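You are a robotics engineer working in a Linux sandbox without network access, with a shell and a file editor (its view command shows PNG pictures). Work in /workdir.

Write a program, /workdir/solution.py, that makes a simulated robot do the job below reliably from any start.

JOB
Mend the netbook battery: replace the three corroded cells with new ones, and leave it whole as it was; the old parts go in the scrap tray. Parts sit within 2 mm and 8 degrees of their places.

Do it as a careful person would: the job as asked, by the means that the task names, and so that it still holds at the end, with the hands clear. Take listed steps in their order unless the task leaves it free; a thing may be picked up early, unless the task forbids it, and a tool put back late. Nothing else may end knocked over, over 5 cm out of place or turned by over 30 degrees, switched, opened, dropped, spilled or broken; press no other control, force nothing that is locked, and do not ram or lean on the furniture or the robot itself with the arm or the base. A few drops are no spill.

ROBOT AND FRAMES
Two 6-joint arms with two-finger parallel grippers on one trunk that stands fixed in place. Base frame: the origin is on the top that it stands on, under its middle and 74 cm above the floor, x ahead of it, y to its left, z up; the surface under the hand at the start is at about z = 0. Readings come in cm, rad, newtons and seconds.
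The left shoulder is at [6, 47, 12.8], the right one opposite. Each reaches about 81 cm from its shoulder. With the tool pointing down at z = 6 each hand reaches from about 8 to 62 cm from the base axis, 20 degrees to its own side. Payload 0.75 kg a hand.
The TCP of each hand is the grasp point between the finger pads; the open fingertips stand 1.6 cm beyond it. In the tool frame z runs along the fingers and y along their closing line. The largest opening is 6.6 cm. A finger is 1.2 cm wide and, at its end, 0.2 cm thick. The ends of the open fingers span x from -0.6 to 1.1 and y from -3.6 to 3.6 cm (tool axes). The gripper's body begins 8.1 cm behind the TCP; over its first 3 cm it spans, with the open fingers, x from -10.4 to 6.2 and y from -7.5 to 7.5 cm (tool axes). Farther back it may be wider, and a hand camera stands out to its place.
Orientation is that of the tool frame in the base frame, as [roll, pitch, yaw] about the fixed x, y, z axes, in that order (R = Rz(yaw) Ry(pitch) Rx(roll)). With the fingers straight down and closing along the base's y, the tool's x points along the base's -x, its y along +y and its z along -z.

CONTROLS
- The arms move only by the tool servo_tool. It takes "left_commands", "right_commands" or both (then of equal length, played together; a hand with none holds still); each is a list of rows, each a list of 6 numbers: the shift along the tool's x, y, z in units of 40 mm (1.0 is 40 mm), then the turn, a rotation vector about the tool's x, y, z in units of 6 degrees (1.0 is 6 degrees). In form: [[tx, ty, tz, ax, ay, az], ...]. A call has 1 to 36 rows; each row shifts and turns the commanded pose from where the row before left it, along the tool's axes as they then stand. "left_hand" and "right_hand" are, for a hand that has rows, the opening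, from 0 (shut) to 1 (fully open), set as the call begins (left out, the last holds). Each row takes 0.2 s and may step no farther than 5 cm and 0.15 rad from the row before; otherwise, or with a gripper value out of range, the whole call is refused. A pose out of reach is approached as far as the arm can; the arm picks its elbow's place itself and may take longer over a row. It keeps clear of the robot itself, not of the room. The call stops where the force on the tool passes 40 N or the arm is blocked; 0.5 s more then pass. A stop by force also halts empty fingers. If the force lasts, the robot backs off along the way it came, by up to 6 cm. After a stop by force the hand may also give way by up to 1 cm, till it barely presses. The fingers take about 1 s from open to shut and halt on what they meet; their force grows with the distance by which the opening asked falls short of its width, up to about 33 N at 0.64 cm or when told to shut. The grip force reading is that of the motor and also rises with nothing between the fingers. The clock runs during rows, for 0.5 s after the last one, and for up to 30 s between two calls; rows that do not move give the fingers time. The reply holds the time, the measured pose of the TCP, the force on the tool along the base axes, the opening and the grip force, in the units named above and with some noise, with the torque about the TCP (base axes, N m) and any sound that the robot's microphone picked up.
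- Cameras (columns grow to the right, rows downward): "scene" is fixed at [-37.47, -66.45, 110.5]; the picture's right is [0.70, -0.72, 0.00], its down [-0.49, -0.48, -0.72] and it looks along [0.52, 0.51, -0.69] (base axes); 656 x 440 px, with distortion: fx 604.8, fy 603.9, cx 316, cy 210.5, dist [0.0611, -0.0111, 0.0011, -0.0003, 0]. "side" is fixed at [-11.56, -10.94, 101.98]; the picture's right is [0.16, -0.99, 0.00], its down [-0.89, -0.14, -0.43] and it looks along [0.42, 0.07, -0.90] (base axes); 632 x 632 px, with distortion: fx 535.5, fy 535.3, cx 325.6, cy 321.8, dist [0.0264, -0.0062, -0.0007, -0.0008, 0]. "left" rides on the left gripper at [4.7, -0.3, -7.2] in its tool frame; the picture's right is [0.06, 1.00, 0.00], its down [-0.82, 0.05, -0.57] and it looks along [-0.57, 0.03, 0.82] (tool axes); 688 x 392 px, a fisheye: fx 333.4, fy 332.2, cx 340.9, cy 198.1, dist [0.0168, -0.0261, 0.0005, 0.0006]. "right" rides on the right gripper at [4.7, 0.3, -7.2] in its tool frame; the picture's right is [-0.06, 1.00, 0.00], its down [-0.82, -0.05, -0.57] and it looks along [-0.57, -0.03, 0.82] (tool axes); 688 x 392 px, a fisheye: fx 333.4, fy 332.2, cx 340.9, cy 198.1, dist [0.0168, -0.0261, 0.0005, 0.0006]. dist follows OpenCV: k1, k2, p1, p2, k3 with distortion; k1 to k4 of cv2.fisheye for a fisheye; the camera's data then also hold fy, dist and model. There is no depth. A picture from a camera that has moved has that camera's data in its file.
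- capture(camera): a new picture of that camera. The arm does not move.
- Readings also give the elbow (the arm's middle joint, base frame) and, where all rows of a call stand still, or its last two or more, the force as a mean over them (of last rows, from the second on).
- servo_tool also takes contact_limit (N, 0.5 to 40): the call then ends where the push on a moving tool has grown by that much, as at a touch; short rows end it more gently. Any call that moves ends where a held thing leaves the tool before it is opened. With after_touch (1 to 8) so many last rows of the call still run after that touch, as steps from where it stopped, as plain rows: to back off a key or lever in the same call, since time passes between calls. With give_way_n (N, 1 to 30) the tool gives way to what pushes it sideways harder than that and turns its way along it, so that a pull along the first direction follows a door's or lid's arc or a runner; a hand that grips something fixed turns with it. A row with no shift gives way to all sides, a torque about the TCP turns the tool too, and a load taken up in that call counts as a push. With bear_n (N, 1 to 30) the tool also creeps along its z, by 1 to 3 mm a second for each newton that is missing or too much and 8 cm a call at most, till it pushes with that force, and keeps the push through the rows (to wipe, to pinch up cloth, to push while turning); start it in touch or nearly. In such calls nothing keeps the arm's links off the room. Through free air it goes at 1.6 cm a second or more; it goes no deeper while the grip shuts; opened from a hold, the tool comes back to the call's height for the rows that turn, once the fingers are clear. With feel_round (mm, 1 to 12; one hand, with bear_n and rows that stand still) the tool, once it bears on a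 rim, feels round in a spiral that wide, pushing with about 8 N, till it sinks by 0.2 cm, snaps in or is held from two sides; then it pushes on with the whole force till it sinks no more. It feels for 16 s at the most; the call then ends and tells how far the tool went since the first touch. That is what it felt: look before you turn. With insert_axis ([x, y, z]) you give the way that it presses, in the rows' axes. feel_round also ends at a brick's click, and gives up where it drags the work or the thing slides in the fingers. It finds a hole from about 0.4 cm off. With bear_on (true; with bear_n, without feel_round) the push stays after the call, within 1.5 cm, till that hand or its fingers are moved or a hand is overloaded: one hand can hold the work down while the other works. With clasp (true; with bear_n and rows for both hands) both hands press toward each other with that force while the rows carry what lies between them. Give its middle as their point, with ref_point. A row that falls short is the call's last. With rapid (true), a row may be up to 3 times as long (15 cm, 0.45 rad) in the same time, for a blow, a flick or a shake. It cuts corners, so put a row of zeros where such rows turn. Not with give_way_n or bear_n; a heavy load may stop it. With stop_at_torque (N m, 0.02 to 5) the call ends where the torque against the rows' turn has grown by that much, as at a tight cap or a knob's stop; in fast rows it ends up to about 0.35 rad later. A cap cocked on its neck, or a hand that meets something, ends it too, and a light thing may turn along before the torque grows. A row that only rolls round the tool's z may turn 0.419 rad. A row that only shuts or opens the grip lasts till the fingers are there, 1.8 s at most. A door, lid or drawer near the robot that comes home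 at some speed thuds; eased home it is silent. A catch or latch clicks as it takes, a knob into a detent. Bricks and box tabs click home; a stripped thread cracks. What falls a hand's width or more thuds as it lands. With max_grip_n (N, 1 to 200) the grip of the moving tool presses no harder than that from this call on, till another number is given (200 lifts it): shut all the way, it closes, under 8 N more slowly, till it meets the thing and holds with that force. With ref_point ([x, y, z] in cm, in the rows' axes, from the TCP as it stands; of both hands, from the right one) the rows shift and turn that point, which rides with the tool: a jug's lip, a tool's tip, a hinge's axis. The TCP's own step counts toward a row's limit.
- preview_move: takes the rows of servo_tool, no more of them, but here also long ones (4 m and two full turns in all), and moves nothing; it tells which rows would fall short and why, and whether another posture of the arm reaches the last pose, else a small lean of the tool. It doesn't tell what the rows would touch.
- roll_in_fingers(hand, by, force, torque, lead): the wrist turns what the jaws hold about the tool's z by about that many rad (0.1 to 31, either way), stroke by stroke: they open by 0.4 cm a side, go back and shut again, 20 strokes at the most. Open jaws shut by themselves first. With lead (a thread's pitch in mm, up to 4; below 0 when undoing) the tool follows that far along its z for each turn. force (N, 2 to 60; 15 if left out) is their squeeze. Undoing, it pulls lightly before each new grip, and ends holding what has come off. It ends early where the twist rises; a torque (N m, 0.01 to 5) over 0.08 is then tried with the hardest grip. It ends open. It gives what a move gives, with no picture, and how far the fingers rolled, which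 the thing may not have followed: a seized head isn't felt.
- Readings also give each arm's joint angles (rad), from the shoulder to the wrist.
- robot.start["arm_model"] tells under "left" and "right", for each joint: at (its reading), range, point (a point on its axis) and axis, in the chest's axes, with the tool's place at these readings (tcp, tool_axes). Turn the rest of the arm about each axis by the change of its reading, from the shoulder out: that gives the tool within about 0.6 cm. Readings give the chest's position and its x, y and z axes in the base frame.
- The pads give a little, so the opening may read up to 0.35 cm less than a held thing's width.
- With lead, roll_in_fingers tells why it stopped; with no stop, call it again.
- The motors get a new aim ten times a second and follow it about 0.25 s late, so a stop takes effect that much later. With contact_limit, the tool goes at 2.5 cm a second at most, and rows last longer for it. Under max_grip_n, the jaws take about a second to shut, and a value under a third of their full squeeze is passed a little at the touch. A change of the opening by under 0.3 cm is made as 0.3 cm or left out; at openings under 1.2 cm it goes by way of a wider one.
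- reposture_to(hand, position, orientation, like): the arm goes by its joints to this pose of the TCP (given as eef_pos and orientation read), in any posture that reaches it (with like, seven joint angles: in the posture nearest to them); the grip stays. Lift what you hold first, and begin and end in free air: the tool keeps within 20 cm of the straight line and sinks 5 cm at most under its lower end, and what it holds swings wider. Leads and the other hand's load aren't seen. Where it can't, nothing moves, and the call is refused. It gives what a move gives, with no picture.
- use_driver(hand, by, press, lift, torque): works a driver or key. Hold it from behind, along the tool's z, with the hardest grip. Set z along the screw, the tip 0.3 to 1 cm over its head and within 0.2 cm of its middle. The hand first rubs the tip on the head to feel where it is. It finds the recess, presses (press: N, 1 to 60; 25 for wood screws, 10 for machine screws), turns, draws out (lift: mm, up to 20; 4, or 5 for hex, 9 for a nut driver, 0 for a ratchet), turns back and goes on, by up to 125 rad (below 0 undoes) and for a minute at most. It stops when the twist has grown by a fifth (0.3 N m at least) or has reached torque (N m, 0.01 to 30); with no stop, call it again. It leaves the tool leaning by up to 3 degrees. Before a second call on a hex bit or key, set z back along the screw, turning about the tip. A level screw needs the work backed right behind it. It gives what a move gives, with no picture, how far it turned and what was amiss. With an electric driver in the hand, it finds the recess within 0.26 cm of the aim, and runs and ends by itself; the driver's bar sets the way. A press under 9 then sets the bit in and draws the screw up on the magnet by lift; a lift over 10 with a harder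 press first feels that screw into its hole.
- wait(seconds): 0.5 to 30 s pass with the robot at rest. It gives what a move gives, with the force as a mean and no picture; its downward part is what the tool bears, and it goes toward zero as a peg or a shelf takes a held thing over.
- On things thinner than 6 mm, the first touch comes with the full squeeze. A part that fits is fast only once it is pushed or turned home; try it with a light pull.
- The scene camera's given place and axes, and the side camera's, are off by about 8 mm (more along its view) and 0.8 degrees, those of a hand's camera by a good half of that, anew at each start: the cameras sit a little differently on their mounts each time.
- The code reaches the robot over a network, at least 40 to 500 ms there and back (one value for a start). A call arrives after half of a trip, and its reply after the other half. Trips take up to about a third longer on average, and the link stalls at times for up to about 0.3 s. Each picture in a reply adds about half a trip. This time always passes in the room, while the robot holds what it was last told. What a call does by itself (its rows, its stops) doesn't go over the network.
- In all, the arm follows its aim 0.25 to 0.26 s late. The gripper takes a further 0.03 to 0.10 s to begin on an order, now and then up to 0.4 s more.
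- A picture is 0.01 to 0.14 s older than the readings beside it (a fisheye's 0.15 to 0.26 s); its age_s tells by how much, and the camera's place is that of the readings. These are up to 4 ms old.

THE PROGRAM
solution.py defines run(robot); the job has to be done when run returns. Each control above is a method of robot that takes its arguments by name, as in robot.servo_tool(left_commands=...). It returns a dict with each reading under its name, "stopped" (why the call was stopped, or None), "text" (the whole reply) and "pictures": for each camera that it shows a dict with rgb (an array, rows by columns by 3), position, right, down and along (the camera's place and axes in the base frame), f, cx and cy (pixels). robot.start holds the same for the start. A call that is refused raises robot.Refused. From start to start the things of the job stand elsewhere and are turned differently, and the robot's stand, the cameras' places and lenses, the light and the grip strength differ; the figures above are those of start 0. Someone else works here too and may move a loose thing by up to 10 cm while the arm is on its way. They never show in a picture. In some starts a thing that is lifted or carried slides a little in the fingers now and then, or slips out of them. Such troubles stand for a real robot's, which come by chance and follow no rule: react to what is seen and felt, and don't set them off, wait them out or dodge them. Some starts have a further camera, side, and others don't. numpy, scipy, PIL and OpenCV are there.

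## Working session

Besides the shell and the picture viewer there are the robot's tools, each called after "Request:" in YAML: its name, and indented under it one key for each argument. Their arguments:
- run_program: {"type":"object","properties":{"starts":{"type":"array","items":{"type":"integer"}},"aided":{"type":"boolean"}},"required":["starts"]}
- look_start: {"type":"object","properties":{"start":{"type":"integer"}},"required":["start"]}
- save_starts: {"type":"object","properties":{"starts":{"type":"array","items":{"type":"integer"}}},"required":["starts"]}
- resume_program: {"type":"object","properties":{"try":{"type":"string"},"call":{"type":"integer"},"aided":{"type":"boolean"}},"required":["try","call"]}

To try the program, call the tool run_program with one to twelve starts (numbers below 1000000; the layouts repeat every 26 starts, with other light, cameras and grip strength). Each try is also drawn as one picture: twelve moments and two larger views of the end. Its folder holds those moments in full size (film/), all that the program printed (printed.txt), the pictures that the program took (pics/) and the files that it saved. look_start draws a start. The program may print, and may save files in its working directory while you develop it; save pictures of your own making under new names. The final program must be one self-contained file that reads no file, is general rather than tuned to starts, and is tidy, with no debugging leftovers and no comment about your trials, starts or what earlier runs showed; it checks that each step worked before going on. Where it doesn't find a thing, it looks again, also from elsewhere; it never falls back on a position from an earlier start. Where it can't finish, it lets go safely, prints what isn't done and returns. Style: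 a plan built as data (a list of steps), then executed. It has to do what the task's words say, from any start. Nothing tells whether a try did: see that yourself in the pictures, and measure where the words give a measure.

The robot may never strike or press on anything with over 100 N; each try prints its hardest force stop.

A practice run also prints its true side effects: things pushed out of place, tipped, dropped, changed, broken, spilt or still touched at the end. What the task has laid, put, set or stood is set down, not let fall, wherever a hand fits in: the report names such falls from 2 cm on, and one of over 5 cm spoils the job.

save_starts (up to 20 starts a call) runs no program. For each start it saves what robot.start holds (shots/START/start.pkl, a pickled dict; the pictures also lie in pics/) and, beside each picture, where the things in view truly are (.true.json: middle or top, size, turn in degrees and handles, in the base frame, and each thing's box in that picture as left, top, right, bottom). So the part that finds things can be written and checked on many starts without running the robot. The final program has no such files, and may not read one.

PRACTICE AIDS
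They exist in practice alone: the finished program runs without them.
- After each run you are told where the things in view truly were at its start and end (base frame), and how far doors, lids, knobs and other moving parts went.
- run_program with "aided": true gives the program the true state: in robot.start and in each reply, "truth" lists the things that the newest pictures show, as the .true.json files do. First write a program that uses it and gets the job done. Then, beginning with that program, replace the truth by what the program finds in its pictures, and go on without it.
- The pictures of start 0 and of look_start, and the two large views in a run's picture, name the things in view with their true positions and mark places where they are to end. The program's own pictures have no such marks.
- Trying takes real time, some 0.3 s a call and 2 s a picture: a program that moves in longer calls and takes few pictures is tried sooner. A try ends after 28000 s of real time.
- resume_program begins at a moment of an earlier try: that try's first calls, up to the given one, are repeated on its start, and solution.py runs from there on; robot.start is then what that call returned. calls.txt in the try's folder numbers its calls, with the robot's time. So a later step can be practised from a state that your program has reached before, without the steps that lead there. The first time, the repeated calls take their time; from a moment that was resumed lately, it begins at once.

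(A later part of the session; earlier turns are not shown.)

Request:
run_program:
  starts: [114,118,119,120,121,122,123]
  aided: true

```text
start 114: the program ran to its end; ended at 564 s after 336 calls; force stops 0; side effects: none; picture: runs/028_start114/film.png
truly, at the start (base frame, cm): green cell middle [49.5, 22.7, 0.9], turned -99.0 degrees; green cell middle [46.9, 33.1, 0.9], turned 164.0 degrees; green cell middle [42.6, 49.9, 0.9], turned -22.0 degrees; battery lid middle [35.6, 18.0, 2.2], turned -90.0 degrees; scrap tray top [41.3, -9.0, 0.4], turned -96.0 degrees; scrap tray middle [41.3, -9.0, 1.2], turned -96.0 degrees; battery case middle [35.6, 18.0, 1.4], turned -90.0 degrees; cell rest middle [37.6, 41.5, 0.7], turned -90.0 degrees; battery leaflet middle [65.0, 15.8, 13.3], turned -96.0 degrees
truly, at the end (base frame, cm): green cell middle [35.3, 10.8, 1.2], turned -90.0 degrees; green cell middle [35.3, 17.6, 1.2], turned -90.0 degrees; green cell middle [35.2, 24.5, 1.2], turned -90.0 degrees; battery lid middle [35.3, 17.6, 2.2], turned -90.0 degrees; corroded cell middle [46.2, -10.3, 1.3], turned -103.0 degrees; corroded cell middle [42.2, -9.1, 1.3], turned -96.0 degrees; corroded cell middle [38.1, -7.8, 1.3], turned -96.0 degrees; scrap tray top [41.4, -9.0, 0.4], turned -96.0 degrees; cell rest middle [37.6, 41.5, 0.7], turned -90.0 degrees; battery case middle [35.3, 17.6, 1.4], turned -90.0 degrees; scrap tray middle [41.4, -9.0, 1.2], turned -96.0 degrees; battery leaflet middle [65.0, 15.8, 13.3], turned -96.0 degrees
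The battery is mended.

start 118: the program ran to its end; ended at 472 s after 336 calls; force stops 0; side effects: none; picture: runs/028_start118/film.png
truly, at the start (base frame, cm): green cell middle [23.7, 37.1, 0.9], turned -159.0 degrees; green cell middle [46.3, 10.9, 0.9], turned 86.0 degrees; green cell middle [42.6, 24.9, 0.9], turned 42.0 degrees; battery lid middle [35.6, 18.0, 2.2], turned -90.0 degrees; scrap tray top [42.4, -9.4, 0.4], turned -76.0 degrees; scrap tray middle [42.4, -9.4, 1.2], turned -76.0 degrees; cell rest middle [37.6, 41.5, 0.7], turned -90.0 degrees; battery case middle [35.6, 18.0, 1.4], turned -90.0 degrees; battery leaflet middle [66.3, 20.8, 13.3], turned -90.0 degrees
truly, at the end (base frame, cm): green cell middle [35.8, 24.7, 1.2], turned -90.0 degrees; green cell middle [35.9, 10.9, 1.2], turned -90.0 degrees; green cell middle [35.8, 17.8, 1.2], turned -90.0 degrees; battery lid middle [35.8, 17.8, 2.2], turned -90.0 degrees; corroded cell middle [46.9, -9.6, 1.3], turned -91.0 degrees; corroded cell middle [42.8, -8.4, 1.3], turned -87.0 degrees; corroded cell middle [40.3, -9.6, 1.3], turned -75.0 degrees; scrap tray top [42.4, -9.5, 0.4], turned -76.0 degrees; cell rest middle [37.6, 41.5, 0.7], turned -90.0 degrees; battery case middle [35.8, 17.8, 1.4], turned -90.0 degrees; scrap tray middle [42.4, -9.5, 1.2], turned -76.0 degrees; battery leaflet middle [66.3, 20.8, 13.3], turned -90.0 degrees
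The battery is mended.

start 119: the program ran to its end; ended at 523 s after 351 calls; force stops 0; side effects: none; picture: runs/028_start119/film.png
truly, at the start (base frame, cm): green cell middle [18.5, 8.5, 0.9], turned -12.0 degrees; green cell middle [26.7, 33.0, 0.9], turned -10.0 degrees; green cell middle [18.5, 32.3, 0.9], turned -161.0 degrees; battery lid middle [30.6, 18.0, 2.2], turned -90.0 degrees; scrap tray top [19.2, -1.9, 0.4], turned -84.0 degrees; cell rest middle [31.6, 41.3, 0.7], turned -112.0 degrees; battery leaflet middle [56.2, 27.8, 13.3], turned -95.0 degrees; battery case middle [30.6, 18.0, 1.4], turned -90.0 degrees
truly, at the end (base frame, cm): green cell middle [30.0, 10.6, 1.2], turned -90.0 degrees; green cell middle [30.1, 17.6, 1.2], turned -90.0 degrees; green cell middle [30.1, 24.5, 1.2], turned -90.0 degrees; battery lid middle [30.1, 17.5, 2.2], turned -90.0 degrees; corroded cell middle [19.6, -1.9, 1.3], turned 96.0 degrees; corroded cell middle [23.5, -1.6, 1.3], turned 97.0 degrees; corroded cell middle [15.9, -2.1, 1.3], turned 97.0 degrees; scrap tray top [19.2, -1.9, 0.4], turned -84.0 degrees; cell rest middle [31.6, 41.3, 0.7], turned -112.0 degrees; battery case middle [30.1, 17.5, 1.4], turned -90.0 degrees; battery leaflet middle [56.2, 27.8, 13.3], turned -95.0 degrees; scrap tray middle [19.2, -1.9, 1.2], turned -84.0 degrees
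The battery is mended.

start 120: the program ran to its end; ended at 490 s after 334 calls; force stops 0; side effects: none; picture: runs/028_start120/film.png
truly, at the start (base frame, cm): green cell middle [33.4, 24.2, 0.9], turned 54.0 degrees; green cell middle [4.5, 27.1, 0.9], turned -2.0 degrees; green cell middle [40.5, 44.1, 0.9], turned -45.0 degrees; battery lid middle [25.6, 18.0, 2.2], turned -90.0 degrees; scrap tray top [28.0, -10.9, 0.4], turned -116.0 degrees; cell rest middle [27.6, 41.5, 0.7], turned -90.0 degrees; battery leaflet middle [56.5, 18.0, 13.3], turned -90.0 degrees; battery case middle [25.6, 18.0, 1.4], turned -90.0 degrees; scrap tray middle [28.0, -10.9, 1.2], turned -116.0 degrees
truly, at the end (base frame, cm): green cell middle [26.1, 11.1, 1.2], turned -90.0 degrees; green cell middle [26.1, 17.9, 1.2], turned -90.0 degrees; green cell middle [26.1, 24.9, 1.2], turned -90.0 degrees; battery lid middle [26.1, 17.9, 2.2], turned -90.0 degrees; corroded cell middle [28.2, -10.7, 1.3], turned -116.0 degrees; corroded cell middle [31.5, -12.3, 1.3], turned -115.0 degrees; corroded cell middle [25.0, -9.2, 1.3], turned -116.0 degrees; scrap tray top [28.1, -10.6, 0.4], turned -116.0 degrees; cell rest middle [27.6, 41.5, 0.7], turned -90.0 degrees; battery case middle [26.1, 17.9, 1.4], turned -90.0 degrees; scrap tray middle [28.1, -10.6, 1.2], turned -116.0 degrees; battery leaflet middle [56.5, 18.0, 13.3], turned -90.0 degrees
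The battery is mended.

start 121: the program ran to its end; ended at 680 s after 373 calls; force stops 0; side effects: none; picture: runs/028_start121/film.png
truly, at the start (base frame, cm): green cell middle [46.4, 22.9, 0.9], turned -168.0 degrees; green cell middle [19.9, 31.9, 0.9], turned 137.0 degrees; green cell middle [44.7, 35.2, 0.9], turned -39.0 degrees; battery lid middle [35.6, 28.0, 2.2], turned -90.0 degrees; scrap tray top [34.7, 0.5, 0.4], turned -76.0 degrees; cell rest middle [37.6, 51.5, 0.7], turned -90.0 degrees; battery case middle [35.6, 28.0, 1.4], turned -90.0 degrees; battery leaflet middle [63.9, 15.2, 13.3], turned -88.0 degrees
truly, at the end (base frame, cm): green cell middle [35.8, 20.6, 1.2], turned -89.0 degrees; green cell middle [35.6, 34.4, 1.2], turned -89.0 degrees; green cell middle [35.6, 27.5, 1.2], turned -89.0 degrees; battery lid middle [35.7, 27.5, 2.2], turned -89.0 degrees; corroded cell middle [35.5, 0.4, 1.3], turned -76.0 degrees; corroded cell middle [38.2, 1.1, 1.3], turned -77.0 degrees; corroded cell middle [31.9, -0.5, 1.3], turned -76.0 degrees; scrap tray top [34.7, 0.4, 0.4], turned -76.0 degrees; battery case middle [35.7, 27.5, 1.4], turned -89.0 degrees; cell rest middle [37.6, 51.5, 0.7], turned -90.0 degrees; scrap tray middle [34.7, 0.4, 1.2], turned -76.0 degrees; battery leaflet middle [63.9, 15.2, 13.3], turned -88.0 degrees
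take the lid off: the pictures of the battery do not agree
take the lid off: the pictures of the battery do not agree
The battery is mended.

start 122: the program ran to its end; ended at 534 s after 335 calls; force stops 0; side effects: none; picture: runs/028_start122/film.png
truly, at the start (base frame, cm): green cell middle [6.7, 31.2, 0.9], turned 105.0 degrees; green cell middle [38.4, 44.6, 0.9], turned -111.0 degrees; green cell middle [13.0, 22.8, 0.9], turned 131.0 degrees; battery lid middle [25.6, 23.0, 2.2], turned -90.0 degrees; scrap tray top [29.6, -0.5, 0.4], turned -106.0 degrees; scrap tray middle [29.6, -0.5, 1.2], turned -106.0 degrees; battery case middle [25.6, 23.0, 1.4], turned -90.0 degrees; cell rest middle [27.6, 46.5, 0.7], turned -90.0 degrees; battery leaflet middle [55.4, 30.6, 13.3], turned -95.0 degrees
truly, at the end (base frame, cm): green cell middle [25.7, 22.8, 1.2], turned -89.0 degrees; green cell middle [25.6, 29.6, 1.2], turned -89.0 degrees; green cell middle [25.7, 15.9, 1.1], turned -89.0 degrees; battery lid middle [25.6, 22.8, 2.2], turned -89.0 degrees; corroded cell middle [29.6, -0.7, 1.3], turned -106.0 degrees; corroded cell middle [32.8, -1.6, 1.3], turned -106.0 degrees; corroded cell middle [25.2, 0.8, 1.3], turned 73.0 degrees; scrap tray top [29.6, -0.5, 0.4], turned -106.0 degrees; battery case middle [25.6, 22.8, 1.4], turned -89.0 degrees; cell rest middle [27.6, 46.5, 0.7], turned -90.0 degrees; battery leaflet middle [55.4, 30.6, 13.3], turned -95.0 degrees; scrap tray middle [29.6, -0.5, 1.2], turned -106.0 degrees
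The battery is mended.

start 123: the program ran to its end; ended at 401 s after 212 calls; force stops 0; side effects: none; picture: runs/028_start123/film.png
truly, at the start (base frame, cm): green cell middle [37.3, 42.1, 0.9], turned -106.0 degrees; green cell middle [11.5, 34.3, 0.9], turned -135.0 degrees; green cell middle [34.9, 22.1, 0.9], turned 14.0 degrees; battery lid middle [25.6, 28.0, 2.2], turned -90.0 degrees; scrap tray top [21.4, 2.7, 0.4], turned -59.0 degrees; battery leaflet middle [52.9, 38.2, 13.3], turned -94.0 degrees; battery case middle [25.6, 28.0, 1.4], turned -90.0 degrees; cell rest middle [27.6, 51.5, 0.7], turned -90.0 degrees
truly, at the end (base frame, cm): protection board middle [31.2, 34.2, 0.5], turned -89.0 degrees; green cell middle [37.3, 42.1, 0.9], turned -106.0 degrees; green cell middle [11.5, 34.3, 0.9], turned -135.0 degrees; green cell middle [34.9, 22.1, 0.9], turned 14.0 degrees; battery lid middle [15.2, 23.1, 1.3], turned -109.0 degrees; corroded cell middle [25.7, 34.8, 1.2], turned -90.0 degrees; corroded cell middle [37.1, -0.8, 0.9], turned 122.0 degrees; corroded cell middle [19.2, 1.4, 1.3], turned 122.0 degrees; scrap tray top [21.5, 2.9, 0.4], turned -58.0 degrees; battery case middle [25.7, 27.9, 1.4], turned -90.0 degrees; battery leaflet middle [52.9, 38.2, 13.3], turned -94.0 degrees; cell rest middle [27.6, 51.5, 0.7], turned -90.0 degrees; scrap tray middle [21.5, 2.9, 1.2], turned -58.0 degrees
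put corroded cell 2 in the scrap tray: the scrap tray is not where it was
put corroded cell 2 in the scrap tray: the scrap tray is not where it was
put corroded cell 2 in the scrap tray: the scrap tray is not where it was
put corroded cell 2 in the scrap tray: the fingers do not get down beside t
Not done: put corroded cell 2 in the scrap tray; put corroded cell 3 in the
```

```bash
cd /workdir; wc -l src/*.py; ls runs | tail -20; ls dev
```

```text
    7 src/00_head.py
   66 src/10_geometry.py
  287 src/20_vision.py
   33 src/25_hand.py
   88 src/30_models.py
  288 src/40_arm.py
  196 src/50_table.py
  331 src/60_worker.py
  360 src/70_job.py
 1656 total
025_start110
026_start105
026_start106
026_start109
026_start111
026_start112
026_start113
027_start106
027_start113
027_start114
027_start115
027_start116
027_start117
028_start114
028_start118
028_start119
028_start120
028_start121
028_start122
028_start123
base.py
e.py
e1.py
e10.py
e11.py
e12.py
e2.py
e3.py
e4.py
e5.py
e6.py
e7.py
e8.py
e9.py
err.pkl
err2.pkl
harvest.py
id1.py
id2.py
id3.py
id4.py
lib.py
logger.py
mk.sh
mont.py
n.sh
rig0.py
rp.py
s.sh
spy.py
sub.py
t.py
t1.py
t10.py
t11.py
t12.py
t13.py
t14.py
t15.py
t16.py
t17.py
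t18.py
t19.py
t2.py
t20.py
t3.py
t4.py
t5.py
t6.py
t7.py
t8.py
t9.py
tools.py
tr.sh
vis0.py
```

```bash
cd /workdir; cat src/00_head.py src/10_geometry.py src/20_vision.py
```

```text
import copy

import cv2
import numpy as np
from scipy.optimize import least_squares
from scipy.spatial.transform import Rotation

# ---------------------------------------------------------------- geometry

X, Y, Z = np.eye(3)
inv = np.linalg.inv
norm = np.linalg.norm


def turn(axis, degrees):
    return Rotation.from_rotvec(np.radians(degrees) * np.asarray(axis, float)).as_matrix()


def pose(R=np.eye(3), p=(0, 0, 0)):
    T = np.eye(4)
    T[:3, :3], T[:3, 3] = R, p
    return T


def shift(x=0.0, y=0.0, z=0.0):
    return pose(p=(x, y, z))


def flat(x, y, yaw, z=0.0):
    return pose(turn(Z, yaw), (x, y, z))


def from_twist(v):
    return pose(Rotation.from_rotvec(v[3:]).as_matrix(), v[:3])


def to_twist(T):
    return np.r_[T[:3, 3], Rotation.from_matrix(T[:3, :3]).as_rotvec()]


def apply(T, points):
    return np.asarray(points, float) @ T[:3, :3].T + T[:3, 3]


def unit(v):
    return v / (norm(v, axis=-1, keepdims=True) + 1e-12)


def yaw_of(T):
    return np.degrees(np.arctan2(T[1, 0], T[0, 0]))


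def wrap(degrees, period=360.0):
    return (degrees + period / 2) % period - period / 2


def levelled(T):
    return flat(T[0, 3], T[1, 3], yaw_of(T), T[2, 3])


def raised(T, cm):
    return shift(z=cm) @ T


def apart(A, B):
    return norm(A[:2, 3] - B[:2, 3])


def spread(cm, degrees):
    """Standard deviations of a pose, as a twist."""
    return np.r_[np.broadcast_to(cm, 3), np.radians(np.broadcast_to(degrees, 3))]


# ---------------------------------------------------------------- pictures

WOOD = np.array([165.0, 140.0, 92.0])
# Each kind of edge: colour weights that read higher inside than outside, and the least step.
# A spotted thing's edge is any change of colour.
EDGE_KINDS = {
    "dark": ((-1.0, 0.0, 0.55), 14),
    "finger": ((-1.0, -0.3, 0.3), 25),
    "white": ((0.2, 0.3, 0.5), 25),
    "green": ((-1.0, 1.0, 0.0), 12),
    "red": ((1.0, -1.0, 0.0), 25),
    "gold": ((1.0, 0.3, -0.6), 25),
    "spotted": ((0.0, 0.0, 0.0), 15),
}


class View:
    """A picture with its lens model; T is the camera's stated pose in the base frame."""

    def __init__(self, picture):
        self.raw = np.asarray(picture["rgb"], np.float32)
        self.rgb = self.raw
        self.size = np.array(self.raw.shape[1::-1])
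        self.f = np.array([picture["f"], picture.get("fy", picture["f"])])
        self.c = np.array([picture["cx"], picture["cy"]])
        self.k = np.r_[picture.get("dist", []), np.zeros(5)][:5]
        self.fisheye = picture.get("model") == "fisheye"
        axes = np.c_[picture["right"], picture["down"], picture["along"]]
        self.T = pose(Rotation.from_matrix(axes).as_matrix(), picture["position"])
        self.hidden = np.zeros(self.raw.shape[:2], bool)

    def balance(self, gain=np.ones(3)):
        """Gives the table top its usual colour; keeps the gain given where too little of it shows."""
        v, u = np.mgrid[2:self.size[1]:8, 2:self.size[0]:8]
        uv = np.stack([u, v], -1)
        downward = self.rays(uv) @ self.T[2, :3] < -0.6
        px = self.raw[v, u][downward & self.sees(uv)]
        r, g, b = px.T + 1
        wood = (r > 60) & (g / r > 0.62) & (g / r < 1.04) & (b / g < 0.84) & (b / g > 0.36)
        if wood.sum() > 150:
            gain = WOOD / np.median(px[wood], axis=0)
        self.rgb = (self.raw * gain).astype(np.float32)
        return gain

    def _bend(self, m):
        k = self.k
        r2 = (m * m).sum(-1, keepdims=True)
        if self.fisheye:
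            return m * (1 + r2 * (k[0] + r2 * (k[1] + r2 * (k[2] + r2 * k[3]))))
        skew = 2 * m.prod(-1, keepdims=True) * k[[2, 3]] + (r2 + 2 * m * m) * k[[3, 2]]
        return m * (1 + r2 * (k[0] + r2 * (k[1] + r2 * k[4]))) + skew

    def project(self, P):
        """Pixels of points given in the camera's frame."""
        if self.fisheye:
            r = norm(P[..., :2], axis=-1, keepdims=True) + 1e-9
            m = P[..., :2] / r * np.minimum(np.arctan2(r, P[..., 2:]), 1.6)
        else:
            m = np.clip(P[..., :2] / np.maximum(P[..., 2:], 1e-3), -1.3, 1.3)
        return self._bend(m) * self.f + self.c

    def rays(self, uv):
        target = (np.asarray(uv, float) - self.c) / self.f
        m = target.copy()
        for _ in range(8):
            m += target - self._bend(m)
        if self.fisheye:
            angle = norm(m, axis=-1, keepdims=True) + 1e-9
            return np.concatenate([m / angle * np.sin(angle), np.cos(angle)], -1)
        return unit(np.concatenate([m, np.ones_like(m[..., :1])], -1))

    def sees(self, uv, margin=3):
        """Which pixels lie in the picture and are not behind the fingers."""
        inside = ((uv > margin) & (uv < self.size - 1 - margin)).all(-1)
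        if self.fisheye:
            inside &= norm((uv - self.c) / self.f, axis=-1) < 1.0
        ij = np.clip(np.rint(uv).astype(int), 0, self.size - 1)
        return inside & ~self.hidden[ij[..., 1], ij[..., 0]]

    def without(self, T, boxes):
        """This view with a thing at T (in the camera's frame) blanked out."""
        mask = self.hidden.astype(np.uint8)
        for lo, hi in boxes:
            cuts = np.linspace(lo[0], hi[0], int(hi[0] - lo[0]) + 2)
            for ends in zip(cuts, cuts[1:]):
                corners = [(x, y, z) for x in ends for y in (lo[1], hi[1]) for z in (lo[2], hi[2])]
                hull = cv2.convexHull(np.rint(self.project(apply(T, corners))).astype(np.int32))
                cv2.fillConvexPoly(mask, hull, 1)
                cv2.polylines(mask, [hull], True, 1, 5)
        view = copy.copy(self)
        view.hidden = mask > 0
        return view

    def sample(self, uv):
        flat_uv = uv.reshape(-1, uv.shape[-2], 2).astype(np.float32)
        colours = cv2.remap(self.rgb, flat_uv[..., 0], flat_uv[..., 1], cv2.INTER_LINEAR,
                            borderMode=cv2.BORDER_REPLICATE)
        return colours.reshape(uv.shape[:-1] + (3,))


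class Edges:
    """Points on a thing's edges, each with its tangent, its inward direction and its kind."""

    def __init__(self, P=(), along=(), inward=(), kind=()):
        self.P, self.along, self.inward = (np.reshape(a, (-1, 3)).astype(float) for a in (P, along, inward))
        self.kind = np.broadcast_to(np.asarray(kind, "U8"), len(self.P))

    def __add__(self, other):
        return Edges(*(np.concatenate([getattr(self, a), getattr(other, a)])
                       for a in ("P", "along", "inward", "kind")))

    def __getitem__(self, keep):
        return Edges(self.P[keep], self.along[keep], self.inward[keep], self.kind[keep])

    def __len__(self):
        return len(self.P)


def line(a, b, inward, kind, step=0.3, trim=0.12):
    a, b = np.array(a, float), np.array(b, float)
    length = norm(b - a)
    n = max(1, int(round(length / step)))
    trim = min(trim / length, 0.4)
    t = trim + (1 - 2 * trim) * (np.arange(n) + 0.5) / n
    return Edges(a + t[:, None] * (b - a), np.tile((b - a) / length, (n, 1)), np.tile(inward, (n, 1)), kind)


def rectangle(x0, x1, y0, y1, z, kind, step=0.3, end_step=0.15):
    return (line((x0, y0, z), (x1, y0, z), Y, kind, step) + line((x0, y1, z), (x1, y1, z), -Y, kind, step)
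            + line((x0, y0, z), (x0, y1, z), X, kind, end_step)
            + line((x1, y0, z), (x1, y1, z), -X, kind, end_step))


def arc(centre, u, v, radius, kind, count=16, inward=None, angles=(0, 360)):
    a = np.radians(angles[0] + (angles[1] - angles[0]) * (np.arange(count) + 0.5) / count)[:, None]
    out = np.cos(a) * u + np.sin(a) * v
    inward = -out if inward is None else np.tile(inward, (count, 1))
    return Edges(centre + radius * out, np.cos(a) * v - np.sin(a) * u, inward, kind)


def box(x, y, z):
    """A box from three ranges; a single number stands for plus and minus that much."""
    return np.array([(-r, r) if np.isscalar(r) else sorted(r) for r in (x, y, z)], float).T


def box_entry(eye, points, boxes):
    """Where the sight line to each point first enters a box, as a share of the way there."""
    first = np.full(len(points), np.inf)
    d = points - eye
    d = np.where(np.abs(d) < 1e-9, 1e-9, d)
    for lo, hi in boxes:
        a, b = (lo - eye) / d, (hi - eye) / d
        near, far = np.minimum(a, b).max(1), np.maximum(a, b).min(1)
        first = np.where((near < far) & (far > 0), np.minimum(first, near), first)
    return first


def outline(boxes, eye, kind, others=(), step=0.4, end_step=0.15):
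    """The edges of these boxes that stand out against the background, seen from eye."""
    edges = Edges()
    for lo, hi in boxes:
        for axis in range(3):
            i, j = (axis + 1) % 3, (axis + 2) % 3
            for si, sj in ((0, 0), (0, 1), (1, 0), (1, 1)):
                a = lo.copy()
                a[i], a[j] = (lo, hi)[si][i], (lo, hi)[sj][j]
                ni, nj = np.eye(3)[i] * (2 * si - 1), np.eye(3)[j] * (2 * sj - 1)
                if (ni @ (eye - a) > 0) != (nj @ (eye - a) > 0):
                    b = a.copy()
                    b[axis] = hi[axis]
                    edges += line(a, b, -(ni + nj), kind, end_step if axis else step)
    sight = edges.P - eye
    out = unit(np.cross(edges.along, sight))
    out *= -np.sign((out * edges.inward).sum(1, keepdims=True))
    edges.inward = -out
    clear = np.ones(len(edges), bool)
    for gap in (0.001, 0.012):
        beside = edges.P + out * gap * norm(sight, axis=1, keepdims=True)
        clear &= np.isinf(box_entry(eye, beside, list(boxes) + list(others)))
    return edges[clear]


def unhidden(edges, eye, boxes, margin=0.1):
    """The edge points that these boxes do not cover."""
    keep = np.ones(len(edges), bool)
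    for side in (-margin, 0, margin):
        keep &= box_entry(eye, edges.P + side * unit(edges.inward), boxes) > 0.997
    return edges[keep]


def edge_profiles(view, T, edges, reach):
    """How strongly the picture shows each edge at every pixel along its normal."""
    P = apply(T, edges.P)
    uv = view.project(P)
    tangent = unit(view.project(P + 0.01 * edges.along @ T[:3, :3].T) - uv)
    normal = tangent[:, ::-1] * (1, -1)
    inward = view.project(P + 0.01 * edges.inward @ T[:3, :3].T) - uv
    normal *= np.where((normal * inward).sum(1, keepdims=True) > 0, -1, 1)
    steps = np.arange(-reach - 3, reach + 4)
    track = uv[:, None] + steps[None, :, None] * normal[:, None]
    colours = sum(view.sample(track + side * tangent[:, None]) for side in (-1.2, 0, 1.2)) / 3
    weights = np.array([EDGE_KINDS[k][0] for k in edges.kind])
    least = np.array([EDGE_KINDS[k][1] for k in edges.kind])[:, None]
    slope = colours[:, 2:-4] - colours[:, 4:-2] + 0.5 * (colours[:, 1:-5] - colours[:, 5:-1])
    step = colours[:, :-6] - colours[:, 6:]
    slope, step = (np.where(edges.kind[:, None] == "spotted", norm(change, axis=-1),
                            np.einsum("nsc,nc->ns", change, weights)) for change in (slope, step))
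    dark = np.isin(edges.kind, ("dark", "finger"))[:, None]
    grey = np.abs(colours[:, :-6, 0] - colours[:, :-6, 2])
    fitting = np.where(dark, np.clip((42 - grey) / 18, 0, 1) * np.clip((150 - colours[:, :-6, 1]) / 30, 0, 1), 1)
    strength = np.clip(slope / least, 0, None) * (step > least) * fitting * view.sees(track[:, 3:-3])
    return uv, normal, slope, strength


def pixel_jacobian(view, T, edges, uv, normal):
    """Pixels that each edge point moves along its normal for a twist in the thing's frame."""
    moves = [np.broadcast_to(e, edges.P.shape) for e in np.eye(3)] + [np.cross(e, edges.P) for e in np.eye(3)]
    return np.stack([((view.project(apply(T, edges.P + 1e-4 * m)) - uv) * normal).sum(1) / 1e-4
                     for m in moves], 1)


class Fit:
    """A thing's pose in the camera's frame with its covariance.

    in_view is the share of its edges that could be seen, share how many of those were found."""

    def __init__(self, T, in_view=0.0, share=0.0, count=0, cov=np.eye(6)):
        self.T, self.in_view, self.share, self.count, self.cov = T, in_view, share, count, cov
        self.sd = np.sqrt(np.diag(cov))


def visible_edges(view, T, model):
    edges = model(inv(T)[:3, 3])
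    return edges[view.sees(view.project(apply(T, edges.P)))]


def search_pose(view, T, model, ranges):
    """The best pose on a grid of twists round T; ranges gives (half range, step) by twist index."""
    edges = visible_edges(view, T, model)
    if len(edges) < 8:
        return T
    grids = np.meshgrid(*[np.arange(-round(r / s), round(r / s) + 1) * s for r, s in ranges.values()])
    twists = np.zeros((grids[0].size, 6))
    twists[:, list(ranges)] = np.stack([g.ravel() for g in grids], 1)
    uv, normal, _, _ = edge_profiles(view, T, edges, 0)
    moved = twists @ pixel_jacobian(view, T, edges, uv, normal).T
    reach = int(min(np.abs(moved).max(), 90)) + 1
    strength = np.minimum(edge_profiles(view, T, edges, reach)[3], 2.5).astype(np.float32)
    strength = cv2.GaussianBlur(cv2.dilate(strength, np.ones((1, 3))), (9, 1), 2)
    index = np.clip(np.rint(moved).astype(int) + reach, 0, 2 * reach)
    score = strength[np.arange(len(edges)), index].sum(1)
    return T @ from_twist(twists[score.argmax()])


def find_edges(view, T, edges, reach):
    """The offset in pixels of the likeliest picture edge from each model edge."""
    uv, normal, slope, strength = edge_profiles(view, T, edges, reach + 1)
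    offsets = np.arange(-reach, reach + 1)
    peak = (slope[:, 1:-1] >= slope[:, :-2]) & (slope[:, 1:-1] >= slope[:, 2:])
    score = np.sqrt(strength[:, 1:-1]) * peak * np.exp(-0.5 * (offsets / (0.8 * reach)) ** 2)
    rows, best = np.arange(len(edges)), score.argmax(1)
    a, b, c = (slope[rows, best + i] for i in range(3))
    offset = offsets[best] + np.clip(0.5 * (a - c) / np.minimum(a - 2 * b + c, -1e-6), -0.5, 0.5)
    return uv, normal, offset, score[rows, best] > 0.3


def fit_pose(view, prior, model, sd, start=None, reaches=(12, 8, 5, 3, 3)):
    """Refines a pose on the picture's edges; sd says how far it may stray from the prior."""
    T = prior if start is None else start
    for reach in reaches:
        edges = visible_edges(view, T, model)
        if len(edges) < 8:
            return Fit(T)
        uv, normal, offset, found = find_edges(view, T, edges, reach)
        J = pixel_jacobian(view, T, edges, uv, normal)
        strayed, step = to_twist(inv(prior) @ T), np.zeros(6)
        for scale in np.geomspace(reach, max(0.5, reach / 6), 5):
            w = found / (1 + ((offset - J @ step) / scale) ** 2) ** 2 / 1.5
            H = J.T @ (J * w[:, None]) + np.diag(sd ** -2.0)
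            step = np.linalg.solve(H, J.T @ (w * offset) - strayed / sd ** 2)
        T = T @ from_twist(step)
    good = found & (np.abs(offset - J @ step) < np.clip(0.09 * view.f[0] / norm(apply(T, edges.P), axis=1), 1.2, 2.5))
    lengthwise = np.abs(edges.along[:, 0]) > 0.7
    share = min([good.mean()] + [good[group].mean() for group in (lengthwise, ~lengthwise) if group.sum() > 8])
    return Fit(T, len(edges) / len(model(inv(T)[:3, 3])), share, int(good.sum()), inv(H))
```

```bash
cd /workdir; cat src/25_hand.py src/30_models.py src/40_arm.py
```

```text
# ---------------------------------------------------------------- the hand as its camera sees it

TIP = np.array([0.44, 0.0, 1.45])  # middle of the fingertips, in the tool frame
WRIST = np.array([0.0, 0.0, -20.0])
FINGER_SHAPE = np.array([(-0.1, 0, 1.425), (0.98, -0.14, 1.425), (1.78, 0.97, -2), (2.1, 1.5, -3.5),
                         (2.4, 1.4, -3.9), (2.5, 4.4, -4.3), (2.5, 6, -6), (-1.5, 6, -7), (-1.5, 0, -7),
                         (-1.12, 0, -4.5), (-0.69, 0, -2)])
SHUT_FINGERS = [box((-0.3, 1.2), 0.5, (0.4, 1.5)), box((-0.9, 1.9), 1.3, (-3, 0.4))]


def open_fingers(eye):
    edges = Edges()
    for side in (-1, 1):
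        tip, top, back, root, knee = (FINGER_SHAPE[[0, 1, 2, 9, 10]] + 3.3 * Y) * (1, side, 1)
        edges += (line(tip, tip + 1.08 * X, -Z, "finger", 0.06) + line(tip, knee, X, "finger", 0.15)
                  + line(knee, root, X, "finger", 0.2) + line(top, back, -X, "finger", 0.15))
    return edges


def fit_mount(view, stated):
    """The camera's true pose in the tool frame, from a picture of the open fingers."""
    found = search_pose(view, inv(stated), open_fingers, {0: (1.4, 0.08), 1: (1.2, 0.08), 2: (1.6, 0.12)})
    fit = fit_pose(view, inv(stated), open_fingers, spread(0.4, 0.4), found)
    return inv(fit.T), fit.share


def finger_mask(view, mount, opening):
    mask = np.zeros(view.raw.shape[:2], np.uint8)
    rim = np.concatenate([np.linspace(a, b, 6)[:-1] for a, b in zip(FINGER_SHAPE, np.roll(FINGER_SHAPE, -1, 0))])
    for side in (-1, 1):
        uv = view.project(apply(inv(mount), (rim + opening / 2 * Y) * (1, side, 1)))
        cv2.fillPoly(mask, [np.rint(uv).astype(np.int32)], 1)
    return cv2.dilate(mask, np.ones((5, 5))) > 0
# ---------------------------------------------------------------- the parts
# Each part's x runs along it, towards the plus end. A cell's origin is its middle, the others' their underside.

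CELL_RADIUS, CAP_RADIUS, CELL_END, CELL_BAND = 0.9, 0.72, 3.25, 2.5
SEAT_X, SEAT_Z, MARK_X, FLOOR_Z = (6.9, 0.0, -6.9), 1.18, 2.28, 0.26
TRAY_FLOOR = 0.4
BOARD_SEAT, LID_SEAT = shift(z=2.1), shift(z=0.9)

CELL_BOXES = [box(3.25, CELL_RADIUS, CELL_RADIUS)]
PLATE, BLOCK = box(7.92, 0.9, (0, 0.15)), box(1.5, 0.705, (0.15, 0.93))
LID_BOXES = [box(11.1, 1.79, (0, 2.45))]
EARS = [box((11 * end, 13.58 * end), 1.275, (0, 0.85)) for end in (-1, 1)]
END_WALLS = [box((10.35 * end, 10.79 * end), 1.52, (0, 1.76)) for end in (-1, 1)]
CASE_BOXES = [box(11.1, 1.795, (0, 0.85))] + EARS + END_WALLS
PACK_BOXES = [box(11.1, 1.79, (0, 3.35))] + EARS
DIVIDERS = [box((x - 0.25, x + 0.25), 0.85, (0, 2.85)) for x in (-3.45, 3.45)]
TRAY_BOXES = [box(5.5, 6.5, (0, 2.4))]
SIDE_WALLS = [box(11.1, (1.0 * side, 1.8 * side), (0, 1.0)) for side in (-1, 1)]


def label(z):
    return rectangle(-6.03, 6.03, -1.317, 1.317, z, "white")


def plus_mark(x, arm=0.495, half=0.147):
    edges, centre = Edges(), np.array([x, 0, FLOOR_Z])
    for u, v in ((X, Y), (-X, Y), (Y, X), (-Y, X)):
        edges += line(centre + arm * u - half * v, centre + arm * u + half * v, -u, "red", 0.1, 0.07)
        for side in (-v, v):
            edges += line(centre + half * (u + side), centre + arm * u + half * side, -side, "red", 0.1, 0.07)
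    return edges


def pole_marks(x, side):
    plus, minus = x + MARK_X * side, x - MARK_X * side
    return plus_mark(plus) + rectangle(minus - 0.507, minus + 0.507, -0.146, 0.146, FLOOR_Z, "white", 0.15, 0.1)


def pack_model(eye):
    return outline(PACK_BOXES, eye, "dark") + label(3.45)


def lid_model(eye):
    return outline(LID_BOXES, eye, "dark") + label(2.55)


def case_model(contents, poles=()):
    """The open case with these boxes in it; poles says for each seat to which side of it its plus mark lies."""
    contents = contents + DIVIDERS
    marks = sum((pole_marks(x, side) for x, side in zip(SEAT_X, poles)), Edges())
    return lambda eye: (outline(CASE_BOXES, eye, "dark", contents)
                        + unhidden(marks, eye, contents + END_WALLS + SIDE_WALLS))


def tray_model(eye):
    """The straight parts of the rim, where no outer wall shows below them."""
    edges = rectangle(-5.5, 5.5, -6.5, 6.5, 2.4, "red", 0.25, 0.25)
    straight = (np.abs(edges.P[:, :2]) < (4.3, 5.3)).any(1)
    return edges[straight & (((edges.P - eye) * edges.inward).sum(1) < 0.15 * (eye[2] - 2.4))]


def board_model(eye):
    rings = sum((arc(np.array([x, 0, 0.15]), X, Y, 0.46, "gold", 20) for x in (-3.45, 3.45)), Edges())
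    return (unhidden(outline([PLATE], eye, "green") + rings, eye, [BLOCK])
            + outline([BLOCK], eye, "white", step=0.2, end_step=0.12))


def cell_model(wrapper):
    """A cell whose wrapper shows edges of this kind."""

    def model(eye):
        up = unit(eye * (0, 1, 1))
        across = np.cross(up, X)
        limb = np.degrees(np.arccos(min(CELL_RADIUS / norm(eye[1:]), 0.9)))
        near_half, far_half = (20 - limb, limb - 20), (limb + 20, 340 - limb)
        edges = arc(CELL_BAND * X, up, across, CELL_RADIUS, "red", 12, X, near_half)
        edges += arc((0.06 - CELL_END) * X, up, across, CAP_RADIUS if eye[0] < -CELL_END - 1 else CELL_RADIUS - 0.02,
                     wrapper, 12, X, near_half)
        edges += arc((CELL_END - 0.02) * X, up, across, CELL_RADIUS - 0.02, "red", 12, -X,
                     far_half if eye[0] > CELL_END else near_half)
        for angle in np.radians((-limb, limb)):
            out = np.cos(angle) * up + np.sin(angle) * across
            ends = [x * X + CELL_RADIUS * out for x in (-CELL_END, CELL_BAND, CELL_END)]
            edges += line(ends[0], ends[1], -out, wrapper, 0.2) + line(ends[1], ends[2], -out, "red", 0.15)
        return edges

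    return model

# ---------------------------------------------------------------- arms

JOINTS = [0, 1, 3, 4, 5, 6]  # the third entry of a joint list is not a joint on these arms
DOWN = np.diag([-1.0, 1.0, -1.0])
FULL_OPENING = 6.6
UPPER_ARM, WALL_GAP = 30.0, 7.8  # its length, and how far its top may swing out beside the shoulder
STIFFNESS = np.array([65.0, 260.0, 230.0, 18.0, 55.0, 15.0])  # N m per rad


class Trouble(Exception):
    """A step did not work."""


def grasp(point, yaw=0.0, lean=0.0, spin=0.0):
    """The tool pose that has the fingertips' middle at this point and the wrist leaning towards yaw.

    The camera stands out towards yaw + 180 degrees, unless spin turns the tool about its own axis."""
    R = turn(Z, yaw) @ turn(Y, lean) @ turn(Z, spin) @ DOWN
    return pose(R, np.asarray(point, float) - R @ TIP)


class Chain:
    """An arm's kinematics."""

    def __init__(self, model, chest):
        self.zero, self.range, points, axes = (np.array(model[k], float)[JOINTS]
                                               for k in ("at", "range", "point", "axis"))
        self.points, self.axes = points + chest, unit(axes)
        self.tool = pose(Rotation.from_matrix(np.transpose(model["tool_axes"])).as_matrix(), model["tcp"] + chest)
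        self.shoulder = self.points[1]
        self.roll_sign = np.sign(self.axes[5] @ self.tool[:3, 2])

    def forward(self, q):
        """The tool's pose, the Jacobian, and a point on each joint's axis."""
        turns = Rotation.from_rotvec(self.axes * (q - self.zero)[:, None]).as_matrix()
        T, axes, points = np.eye(4), [], []
        for R, axis, point in zip(turns, self.axes, self.points):
            axes.append(T[:3, :3] @ axis)
            points.append(apply(T, point))
            T = T @ pose(R, point - R @ point)
        T = T @ self.tool
        return T, np.vstack([np.cross(axes, T[:3, 3] - points).T, np.transpose(axes)]), np.array(points)

    def corrected(self, errors):
        """This chain with an offset in each joint and a twist at the tool."""
        chain = copy.copy(self)
        chain.zero, chain.tool = self.zero - errors[:6], self.tool @ from_twist(errors[6:12])
        return chain

    def solve(self, target, q=None):
        """Joint angles for a tool pose, near q or else with the elbow up; None if there are none."""
        fresh = q is None
        if fresh:
            out = target[:3, 3] - 20 * target[:3, 2] - self.shoulder
            q = np.array([self.axes[0, 2] * np.arctan2(out[1], out[0]), 0.2, 1.7, 0.0, 1.2, 0.0])
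            q[5] = self.roll_sign * np.radians(yaw_of(inv(self.forward(q)[0]) @ target))
        for _ in range(30):
            T, J, _ = self.forward(q)
            error = np.r_[target[:3, 3] - T[:3, 3], Rotation.from_matrix(target[:3, :3] @ T[:3, :3].T).as_rotvec()]
            if np.abs(error).max() < 1e-4:
                return np.r_[q[:5], wrap(q[5], 2 * np.pi)] if fresh else q
            step = np.linalg.lstsq(J, error, rcond=None)[0]
            q = q + step / max(1.0, np.abs(step).max() / 0.4)
        return None

    def room(self, q):
        """How far these angles stay from the joints' ends, a stretched elbow, a straight wrist and the side wall."""
        if q is None:
            return -np.inf
        swing = UPPER_ARM * np.sin(q[1]) * np.sin(self.axes[0, 2] * q[0]) * np.sign(self.shoulder[1])
        return min((q - self.range[:, 0]).min(), (self.range[:, 1] - q).min(), q[2] - 0.3, q[4] - 0.15,
                   (WALL_GAP - swing) / 8)

    def path(self, q, target, cm, degrees):
        """Joint angles along a straight line to the target, with the wrist rolling the way it can."""
        end = self.solve(target)
        if self.room(end) < 0.01:
            raise Trouble("a pose is out of reach")
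        first, last = (self.forward(np.r_[a[:5], 0.0])[0] for a in (q, end))
        start = self.forward(q)[0]
        swing = Rotation.from_matrix(first[:3, :3].T @ last[:3, :3]).as_rotvec()
        roll = self.roll_sign * (end[5] - q[5])
        angle = np.degrees(norm(swing + roll * Z))
        count = int(max(norm(target[:3, 3] - start[:3, 3]) / cm, angle / degrees)) + 1
        path = []
        for t in np.arange(1, count + 1) / count:
            R = first[:3, :3] @ Rotation.from_rotvec(t * swing).as_matrix()
            R = R @ turn(Z, np.degrees(self.roll_sign * q[5] + t * roll))
            q_next = self.solve(pose(R, (1 - t) * start[:3, 3] + t * target[:3, 3]), path[-1] if path else q)
            if q_next is None:
                raise Trouble("the way to a pose is out of reach")
            path.append(q_next)
        return path


class Arm:
    """One arm and its camera.

    motors is the chain as the readings give it, body the chain as it truly is. A running estimate of
    each joint's sag and friction lets a move land on its target."""

    def __init__(self, robot, readings, side):
        self.robot, self.readings, self.side = robot, readings, side
        self.motors = self.body = Chain(readings["arm_model"][side], np.array(readings["chest position"]))
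        self.aim = self.read_pose
        self.lag = np.c_[np.zeros(6), [2, 12, 9, 3, 4, 3]] * 1e-3
        self.lag_cov = np.tile(np.diag([6e-3, 1.5e-3]) ** 2, (6, 1, 1))
        view = View(readings["pictures"][side])
        self.gain = view.balance()
        self.stated_mount = self.mount = inv(self.read_pose) @ view.T
        self.mount_readings, self.heard = [], ""

    def reading(self, name):
        return np.array(self.readings[f"{self.side}_{name}"], float)

    @property
    def read_pose(self):
        return pose(Rotation.from_euler("xyz", self.reading("orientation")).as_matrix(), self.reading("eef_pos"))

    def angles(self, read_pose):
        q = self.reading("joint angles")[JOINTS]
        solved = self.motors.solve(read_pose, q)
        return q if solved is None else solved

    @property
    def q(self):
        return self.angles(self.read_pose)

    @property
    def pose(self):
        return self.body.forward(self.q)[0]

    @property
    def opening(self):
        return float(self.reading("opening"))

    def has_heard(self, *sounds):
        return any(sound in self.heard for sound in sounds)

    def reaches(self, *targets, margin=0.08):
        return all(self.body.room(self.body.solve(target)) > margin for target in targets)

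    def play(self, aims, opening=None, **options):
        """Leads the commanded pose through these poses; tells whether all rows were played."""
        if opening is not None:
            options[self.side + "_hand"] = float(np.clip(opening / FULL_OPENING, 0, 1))
        rows = []
        for aim in aims:
            twist = to_twist(inv(self.aim) @ aim)
            parts = int(max(norm(twist[:3]) / 4.8, norm(twist[3:]) / 0.145)) + 1
            for i in range(parts):
                back = Rotation.from_rotvec(-twist[3:] * i / parts)
                row = np.r_[back.apply(twist[:3]) / 4, np.degrees(twist[3:]) / 6] / parts
                rows.append(np.round(row, 7).tolist())
            self.aim = aim
        for i in range(0, len(rows), 36):
            try:
                reply = self.robot.servo_tool(**{self.side + "_commands": rows[i:i + 36]}, **options)
            except self.robot.Refused as refusal:
                self.aim = self.read_pose
                raise Trouble(f"a move was refused: {refusal}")
            self.readings.update(reply)
            self.heard += " ".join(text for text in reply["text"].splitlines() if text.startswith("heard"))
            if reply["stopped"] or "out of reach" in reply["text"]:
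                self.aim = self.read_pose
                return False
        return True

    def move(self, *targets, cm=3.0, degrees=7.0, rest=2, free=True, **options):
        """Moves along straight lines through the targets; free says that nothing is touched on the way."""
        path, aims, sense = [self.q], [], np.zeros(6)
        for target in targets:
            path += self.body.path(path[-1], target, cm, degrees)
        for before, q in zip(path, path[1:]):
            sense = np.clip(sense + (q - before) / 0.002, -1, 1)
            aimed = q + self.lag[:, 0] + sense * self.lag[:, 1]
            aims.append(self.motors.forward(aimed)[0])
        whole = self.play(aims + aims[-1:] * rest, **options)
        if whole and free:
            self.learn(aimed - self.q, sense, min(norm(path[-1] - path[0]), 1.0))
        return whole

    def settle(self, target, within=0.15, **options):
        """Moves to a target near by, and once or twice more if it lands off it."""
        for _ in range(3):
            if not self.move(target, cm=1.0, **options):
                return False
            if norm(self.error(target)[:3]) < within:
                break
        return True

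    def line_up(self, target, point):
        """Turns the wrist till the shoulder alone can lower a point on the tool on to its place at the target.

        The joints stick and slip, so a small correction is made as a hop away and back."""
        hopped = np.zeros(3, bool)
        for _ in range(10):
            q, aimed = self.q, self.angles(self.aim)
            T, J, _ = self.body.forward(q)
            J[:3] += np.cross(J[3:].T, T[:3, :3] @ point).T
            step = np.linalg.solve(J[np.ix_([0, 1, 2, 5], [1, 3, 4, 5])], self.error(target, point)[[0, 1, 2, 5]])[1:]
            off = np.abs(step) > (0.002, 0.002, 0.005)
            if not off.any():
                break
            first = q[3:] + step + self.lag[3:, 0] - 0.5 * self.lag[3:, 1]
            aimed[3:] = np.where(off, np.where(hopped, aimed[3:] + 0.7 * step, first), aimed[3:])
            hopped |= off
            away = aimed + 0.02 * np.r_[0, 0, 0, off]
            if not self.play([self.motors.forward(a)[0] for a in (away, away, aimed, aimed)]):
                return False
        return True

    def sink(self, z):
        """Lowers the TCP to this height on the shoulder alone; the other joints stay stuck and keep it in line."""
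        q, aimed = self.q, self.angles(self.aim)
        T, J, _ = self.body.forward(q)
        step = (z - T[2, 3]) / J[2, 1]
        change = (q[1] + step + self.lag[1, 0] + np.sign(step) * self.lag[1, 1] - aimed[1]) * np.eye(6)[1]
        return self.play([self.motors.forward(aimed + t * change)[0] for t in (0.25, 0.5, 0.75, 1, 1)])

    def error(self, target, point=TIP):
        """The shift of a point on the tool, and the turn, that are missing to the target."""
        T = self.pose
        return np.r_[apply(target, point) - apply(T, point), to_twist(target @ inv(T))[3:]]

    def learn(self, lag, sense, travel):
        for j in range(6):
            cov = self.lag_cov[j] + np.diag([0.7e-3 + 8e-3 * travel, 0.5e-3 * travel]) ** 2
            h = np.array([1.0, sense[j]])
            noise = 2.5e-3 + (1 - abs(sense[j])) * self.lag[j, 1]
            gain = cov @ h / (h @ cov @ h + noise ** 2)
            self.lag[j] += gain * np.clip(lag[j] - h @ self.lag[j], -0.02, 0.02)
            self.lag[j, 1] = np.clip(self.lag[j, 1], 1e-3, 25e-3)
            self.lag_cov[j] = cov - np.outer(gain, h @ cov)

    def push(self, force, rows=2):
        """Shifts the commanded pose by what makes the soft joints push with that much more force."""
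        q = self.q
        step = self.body.forward(q)[1][:3].T @ force / 100 / STIFFNESS
        aimed = self.angles(self.aim)
        return self.play([self.motors.forward(aimed + step * (i + 1) / rows)[0] for i in range(rows)])

    def grip(self, opening, rows=1, **options):
        self.play([self.aim] * rows, opening, **options)
        return self.opening

    def look(self):
        view = View(self.robot.capture(camera=self.side)["pictures"][self.side])
        # The arm may have crept on since its last reading; the camera's stated pose tells where to.
        self.mount_readings.append(to_twist(inv(self.read_pose @ self.stated_mount) @ view.T))
        usual = self.stated_mount @ from_twist(np.median(self.mount_readings, axis=0))
        view.q, view.opening = self.angles(view.T @ inv(usual)), self.opening
        self.place(view)
        self.gain = view.balance(self.gain)
        return view

    def place(self, view):
        """Gives a picture the camera's pose, and the fingers' outline, as they are now known."""
        view.tool = self.body.forward(view.q)[0]
        view.T = view.tool @ self.mount
        view.hidden = finger_mask(view, self.mount, view.opening)

    def fit_camera(self, views):
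        """Finds how the camera sits on the hand from the clearest of these pictures of the open fingers."""
        for view in views:
            view.hidden = np.zeros_like(view.hidden)
        mount, share = max((fit_mount(view, self.stated_mount) for view in views), key=lambda fit: fit[1])
        if share < 0.6:
            raise Trouble(f"the {self.side} camera does not show its fingers")
        self.mount = mount
        for view in views:
            self.place(view)

    def calibrate(self, sightings, place, known):
        """Finds the arm's errors from (view, fit) pairs of one thing that lies flat at about this place.

        Returns the thing's place and how badly the pairs agree, in standard deviations."""
        scale = np.r_[np.radians([1, 1, 1, 3, 3, 3]), spread(0.1, 0.3), np.array([1, 1, 2]) * (0.1 if known else 5)]
        weights = [np.linalg.cholesky(inv(fit.cov + np.diag(spread(0.03, 0.08) ** 2))).T for _, fit in sightings]

        def misfit(x):
            body, back = self.motors.corrected(x * scale), inv(place @ flat(*(x * scale)[12:]))
            return np.concatenate([x] + [w @ to_twist(back @ body.forward(view.q)[0] @ self.mount @ fit.T)
                                         for w, (view, fit) in zip(weights, sightings)])

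        x = least_squares(misfit, np.zeros(15)).x
        self.body = self.motors.corrected(x * scale)
        return place @ flat(*(x * scale)[12:]), np.sqrt(np.mean(misfit(x)[15:] ** 2))
```

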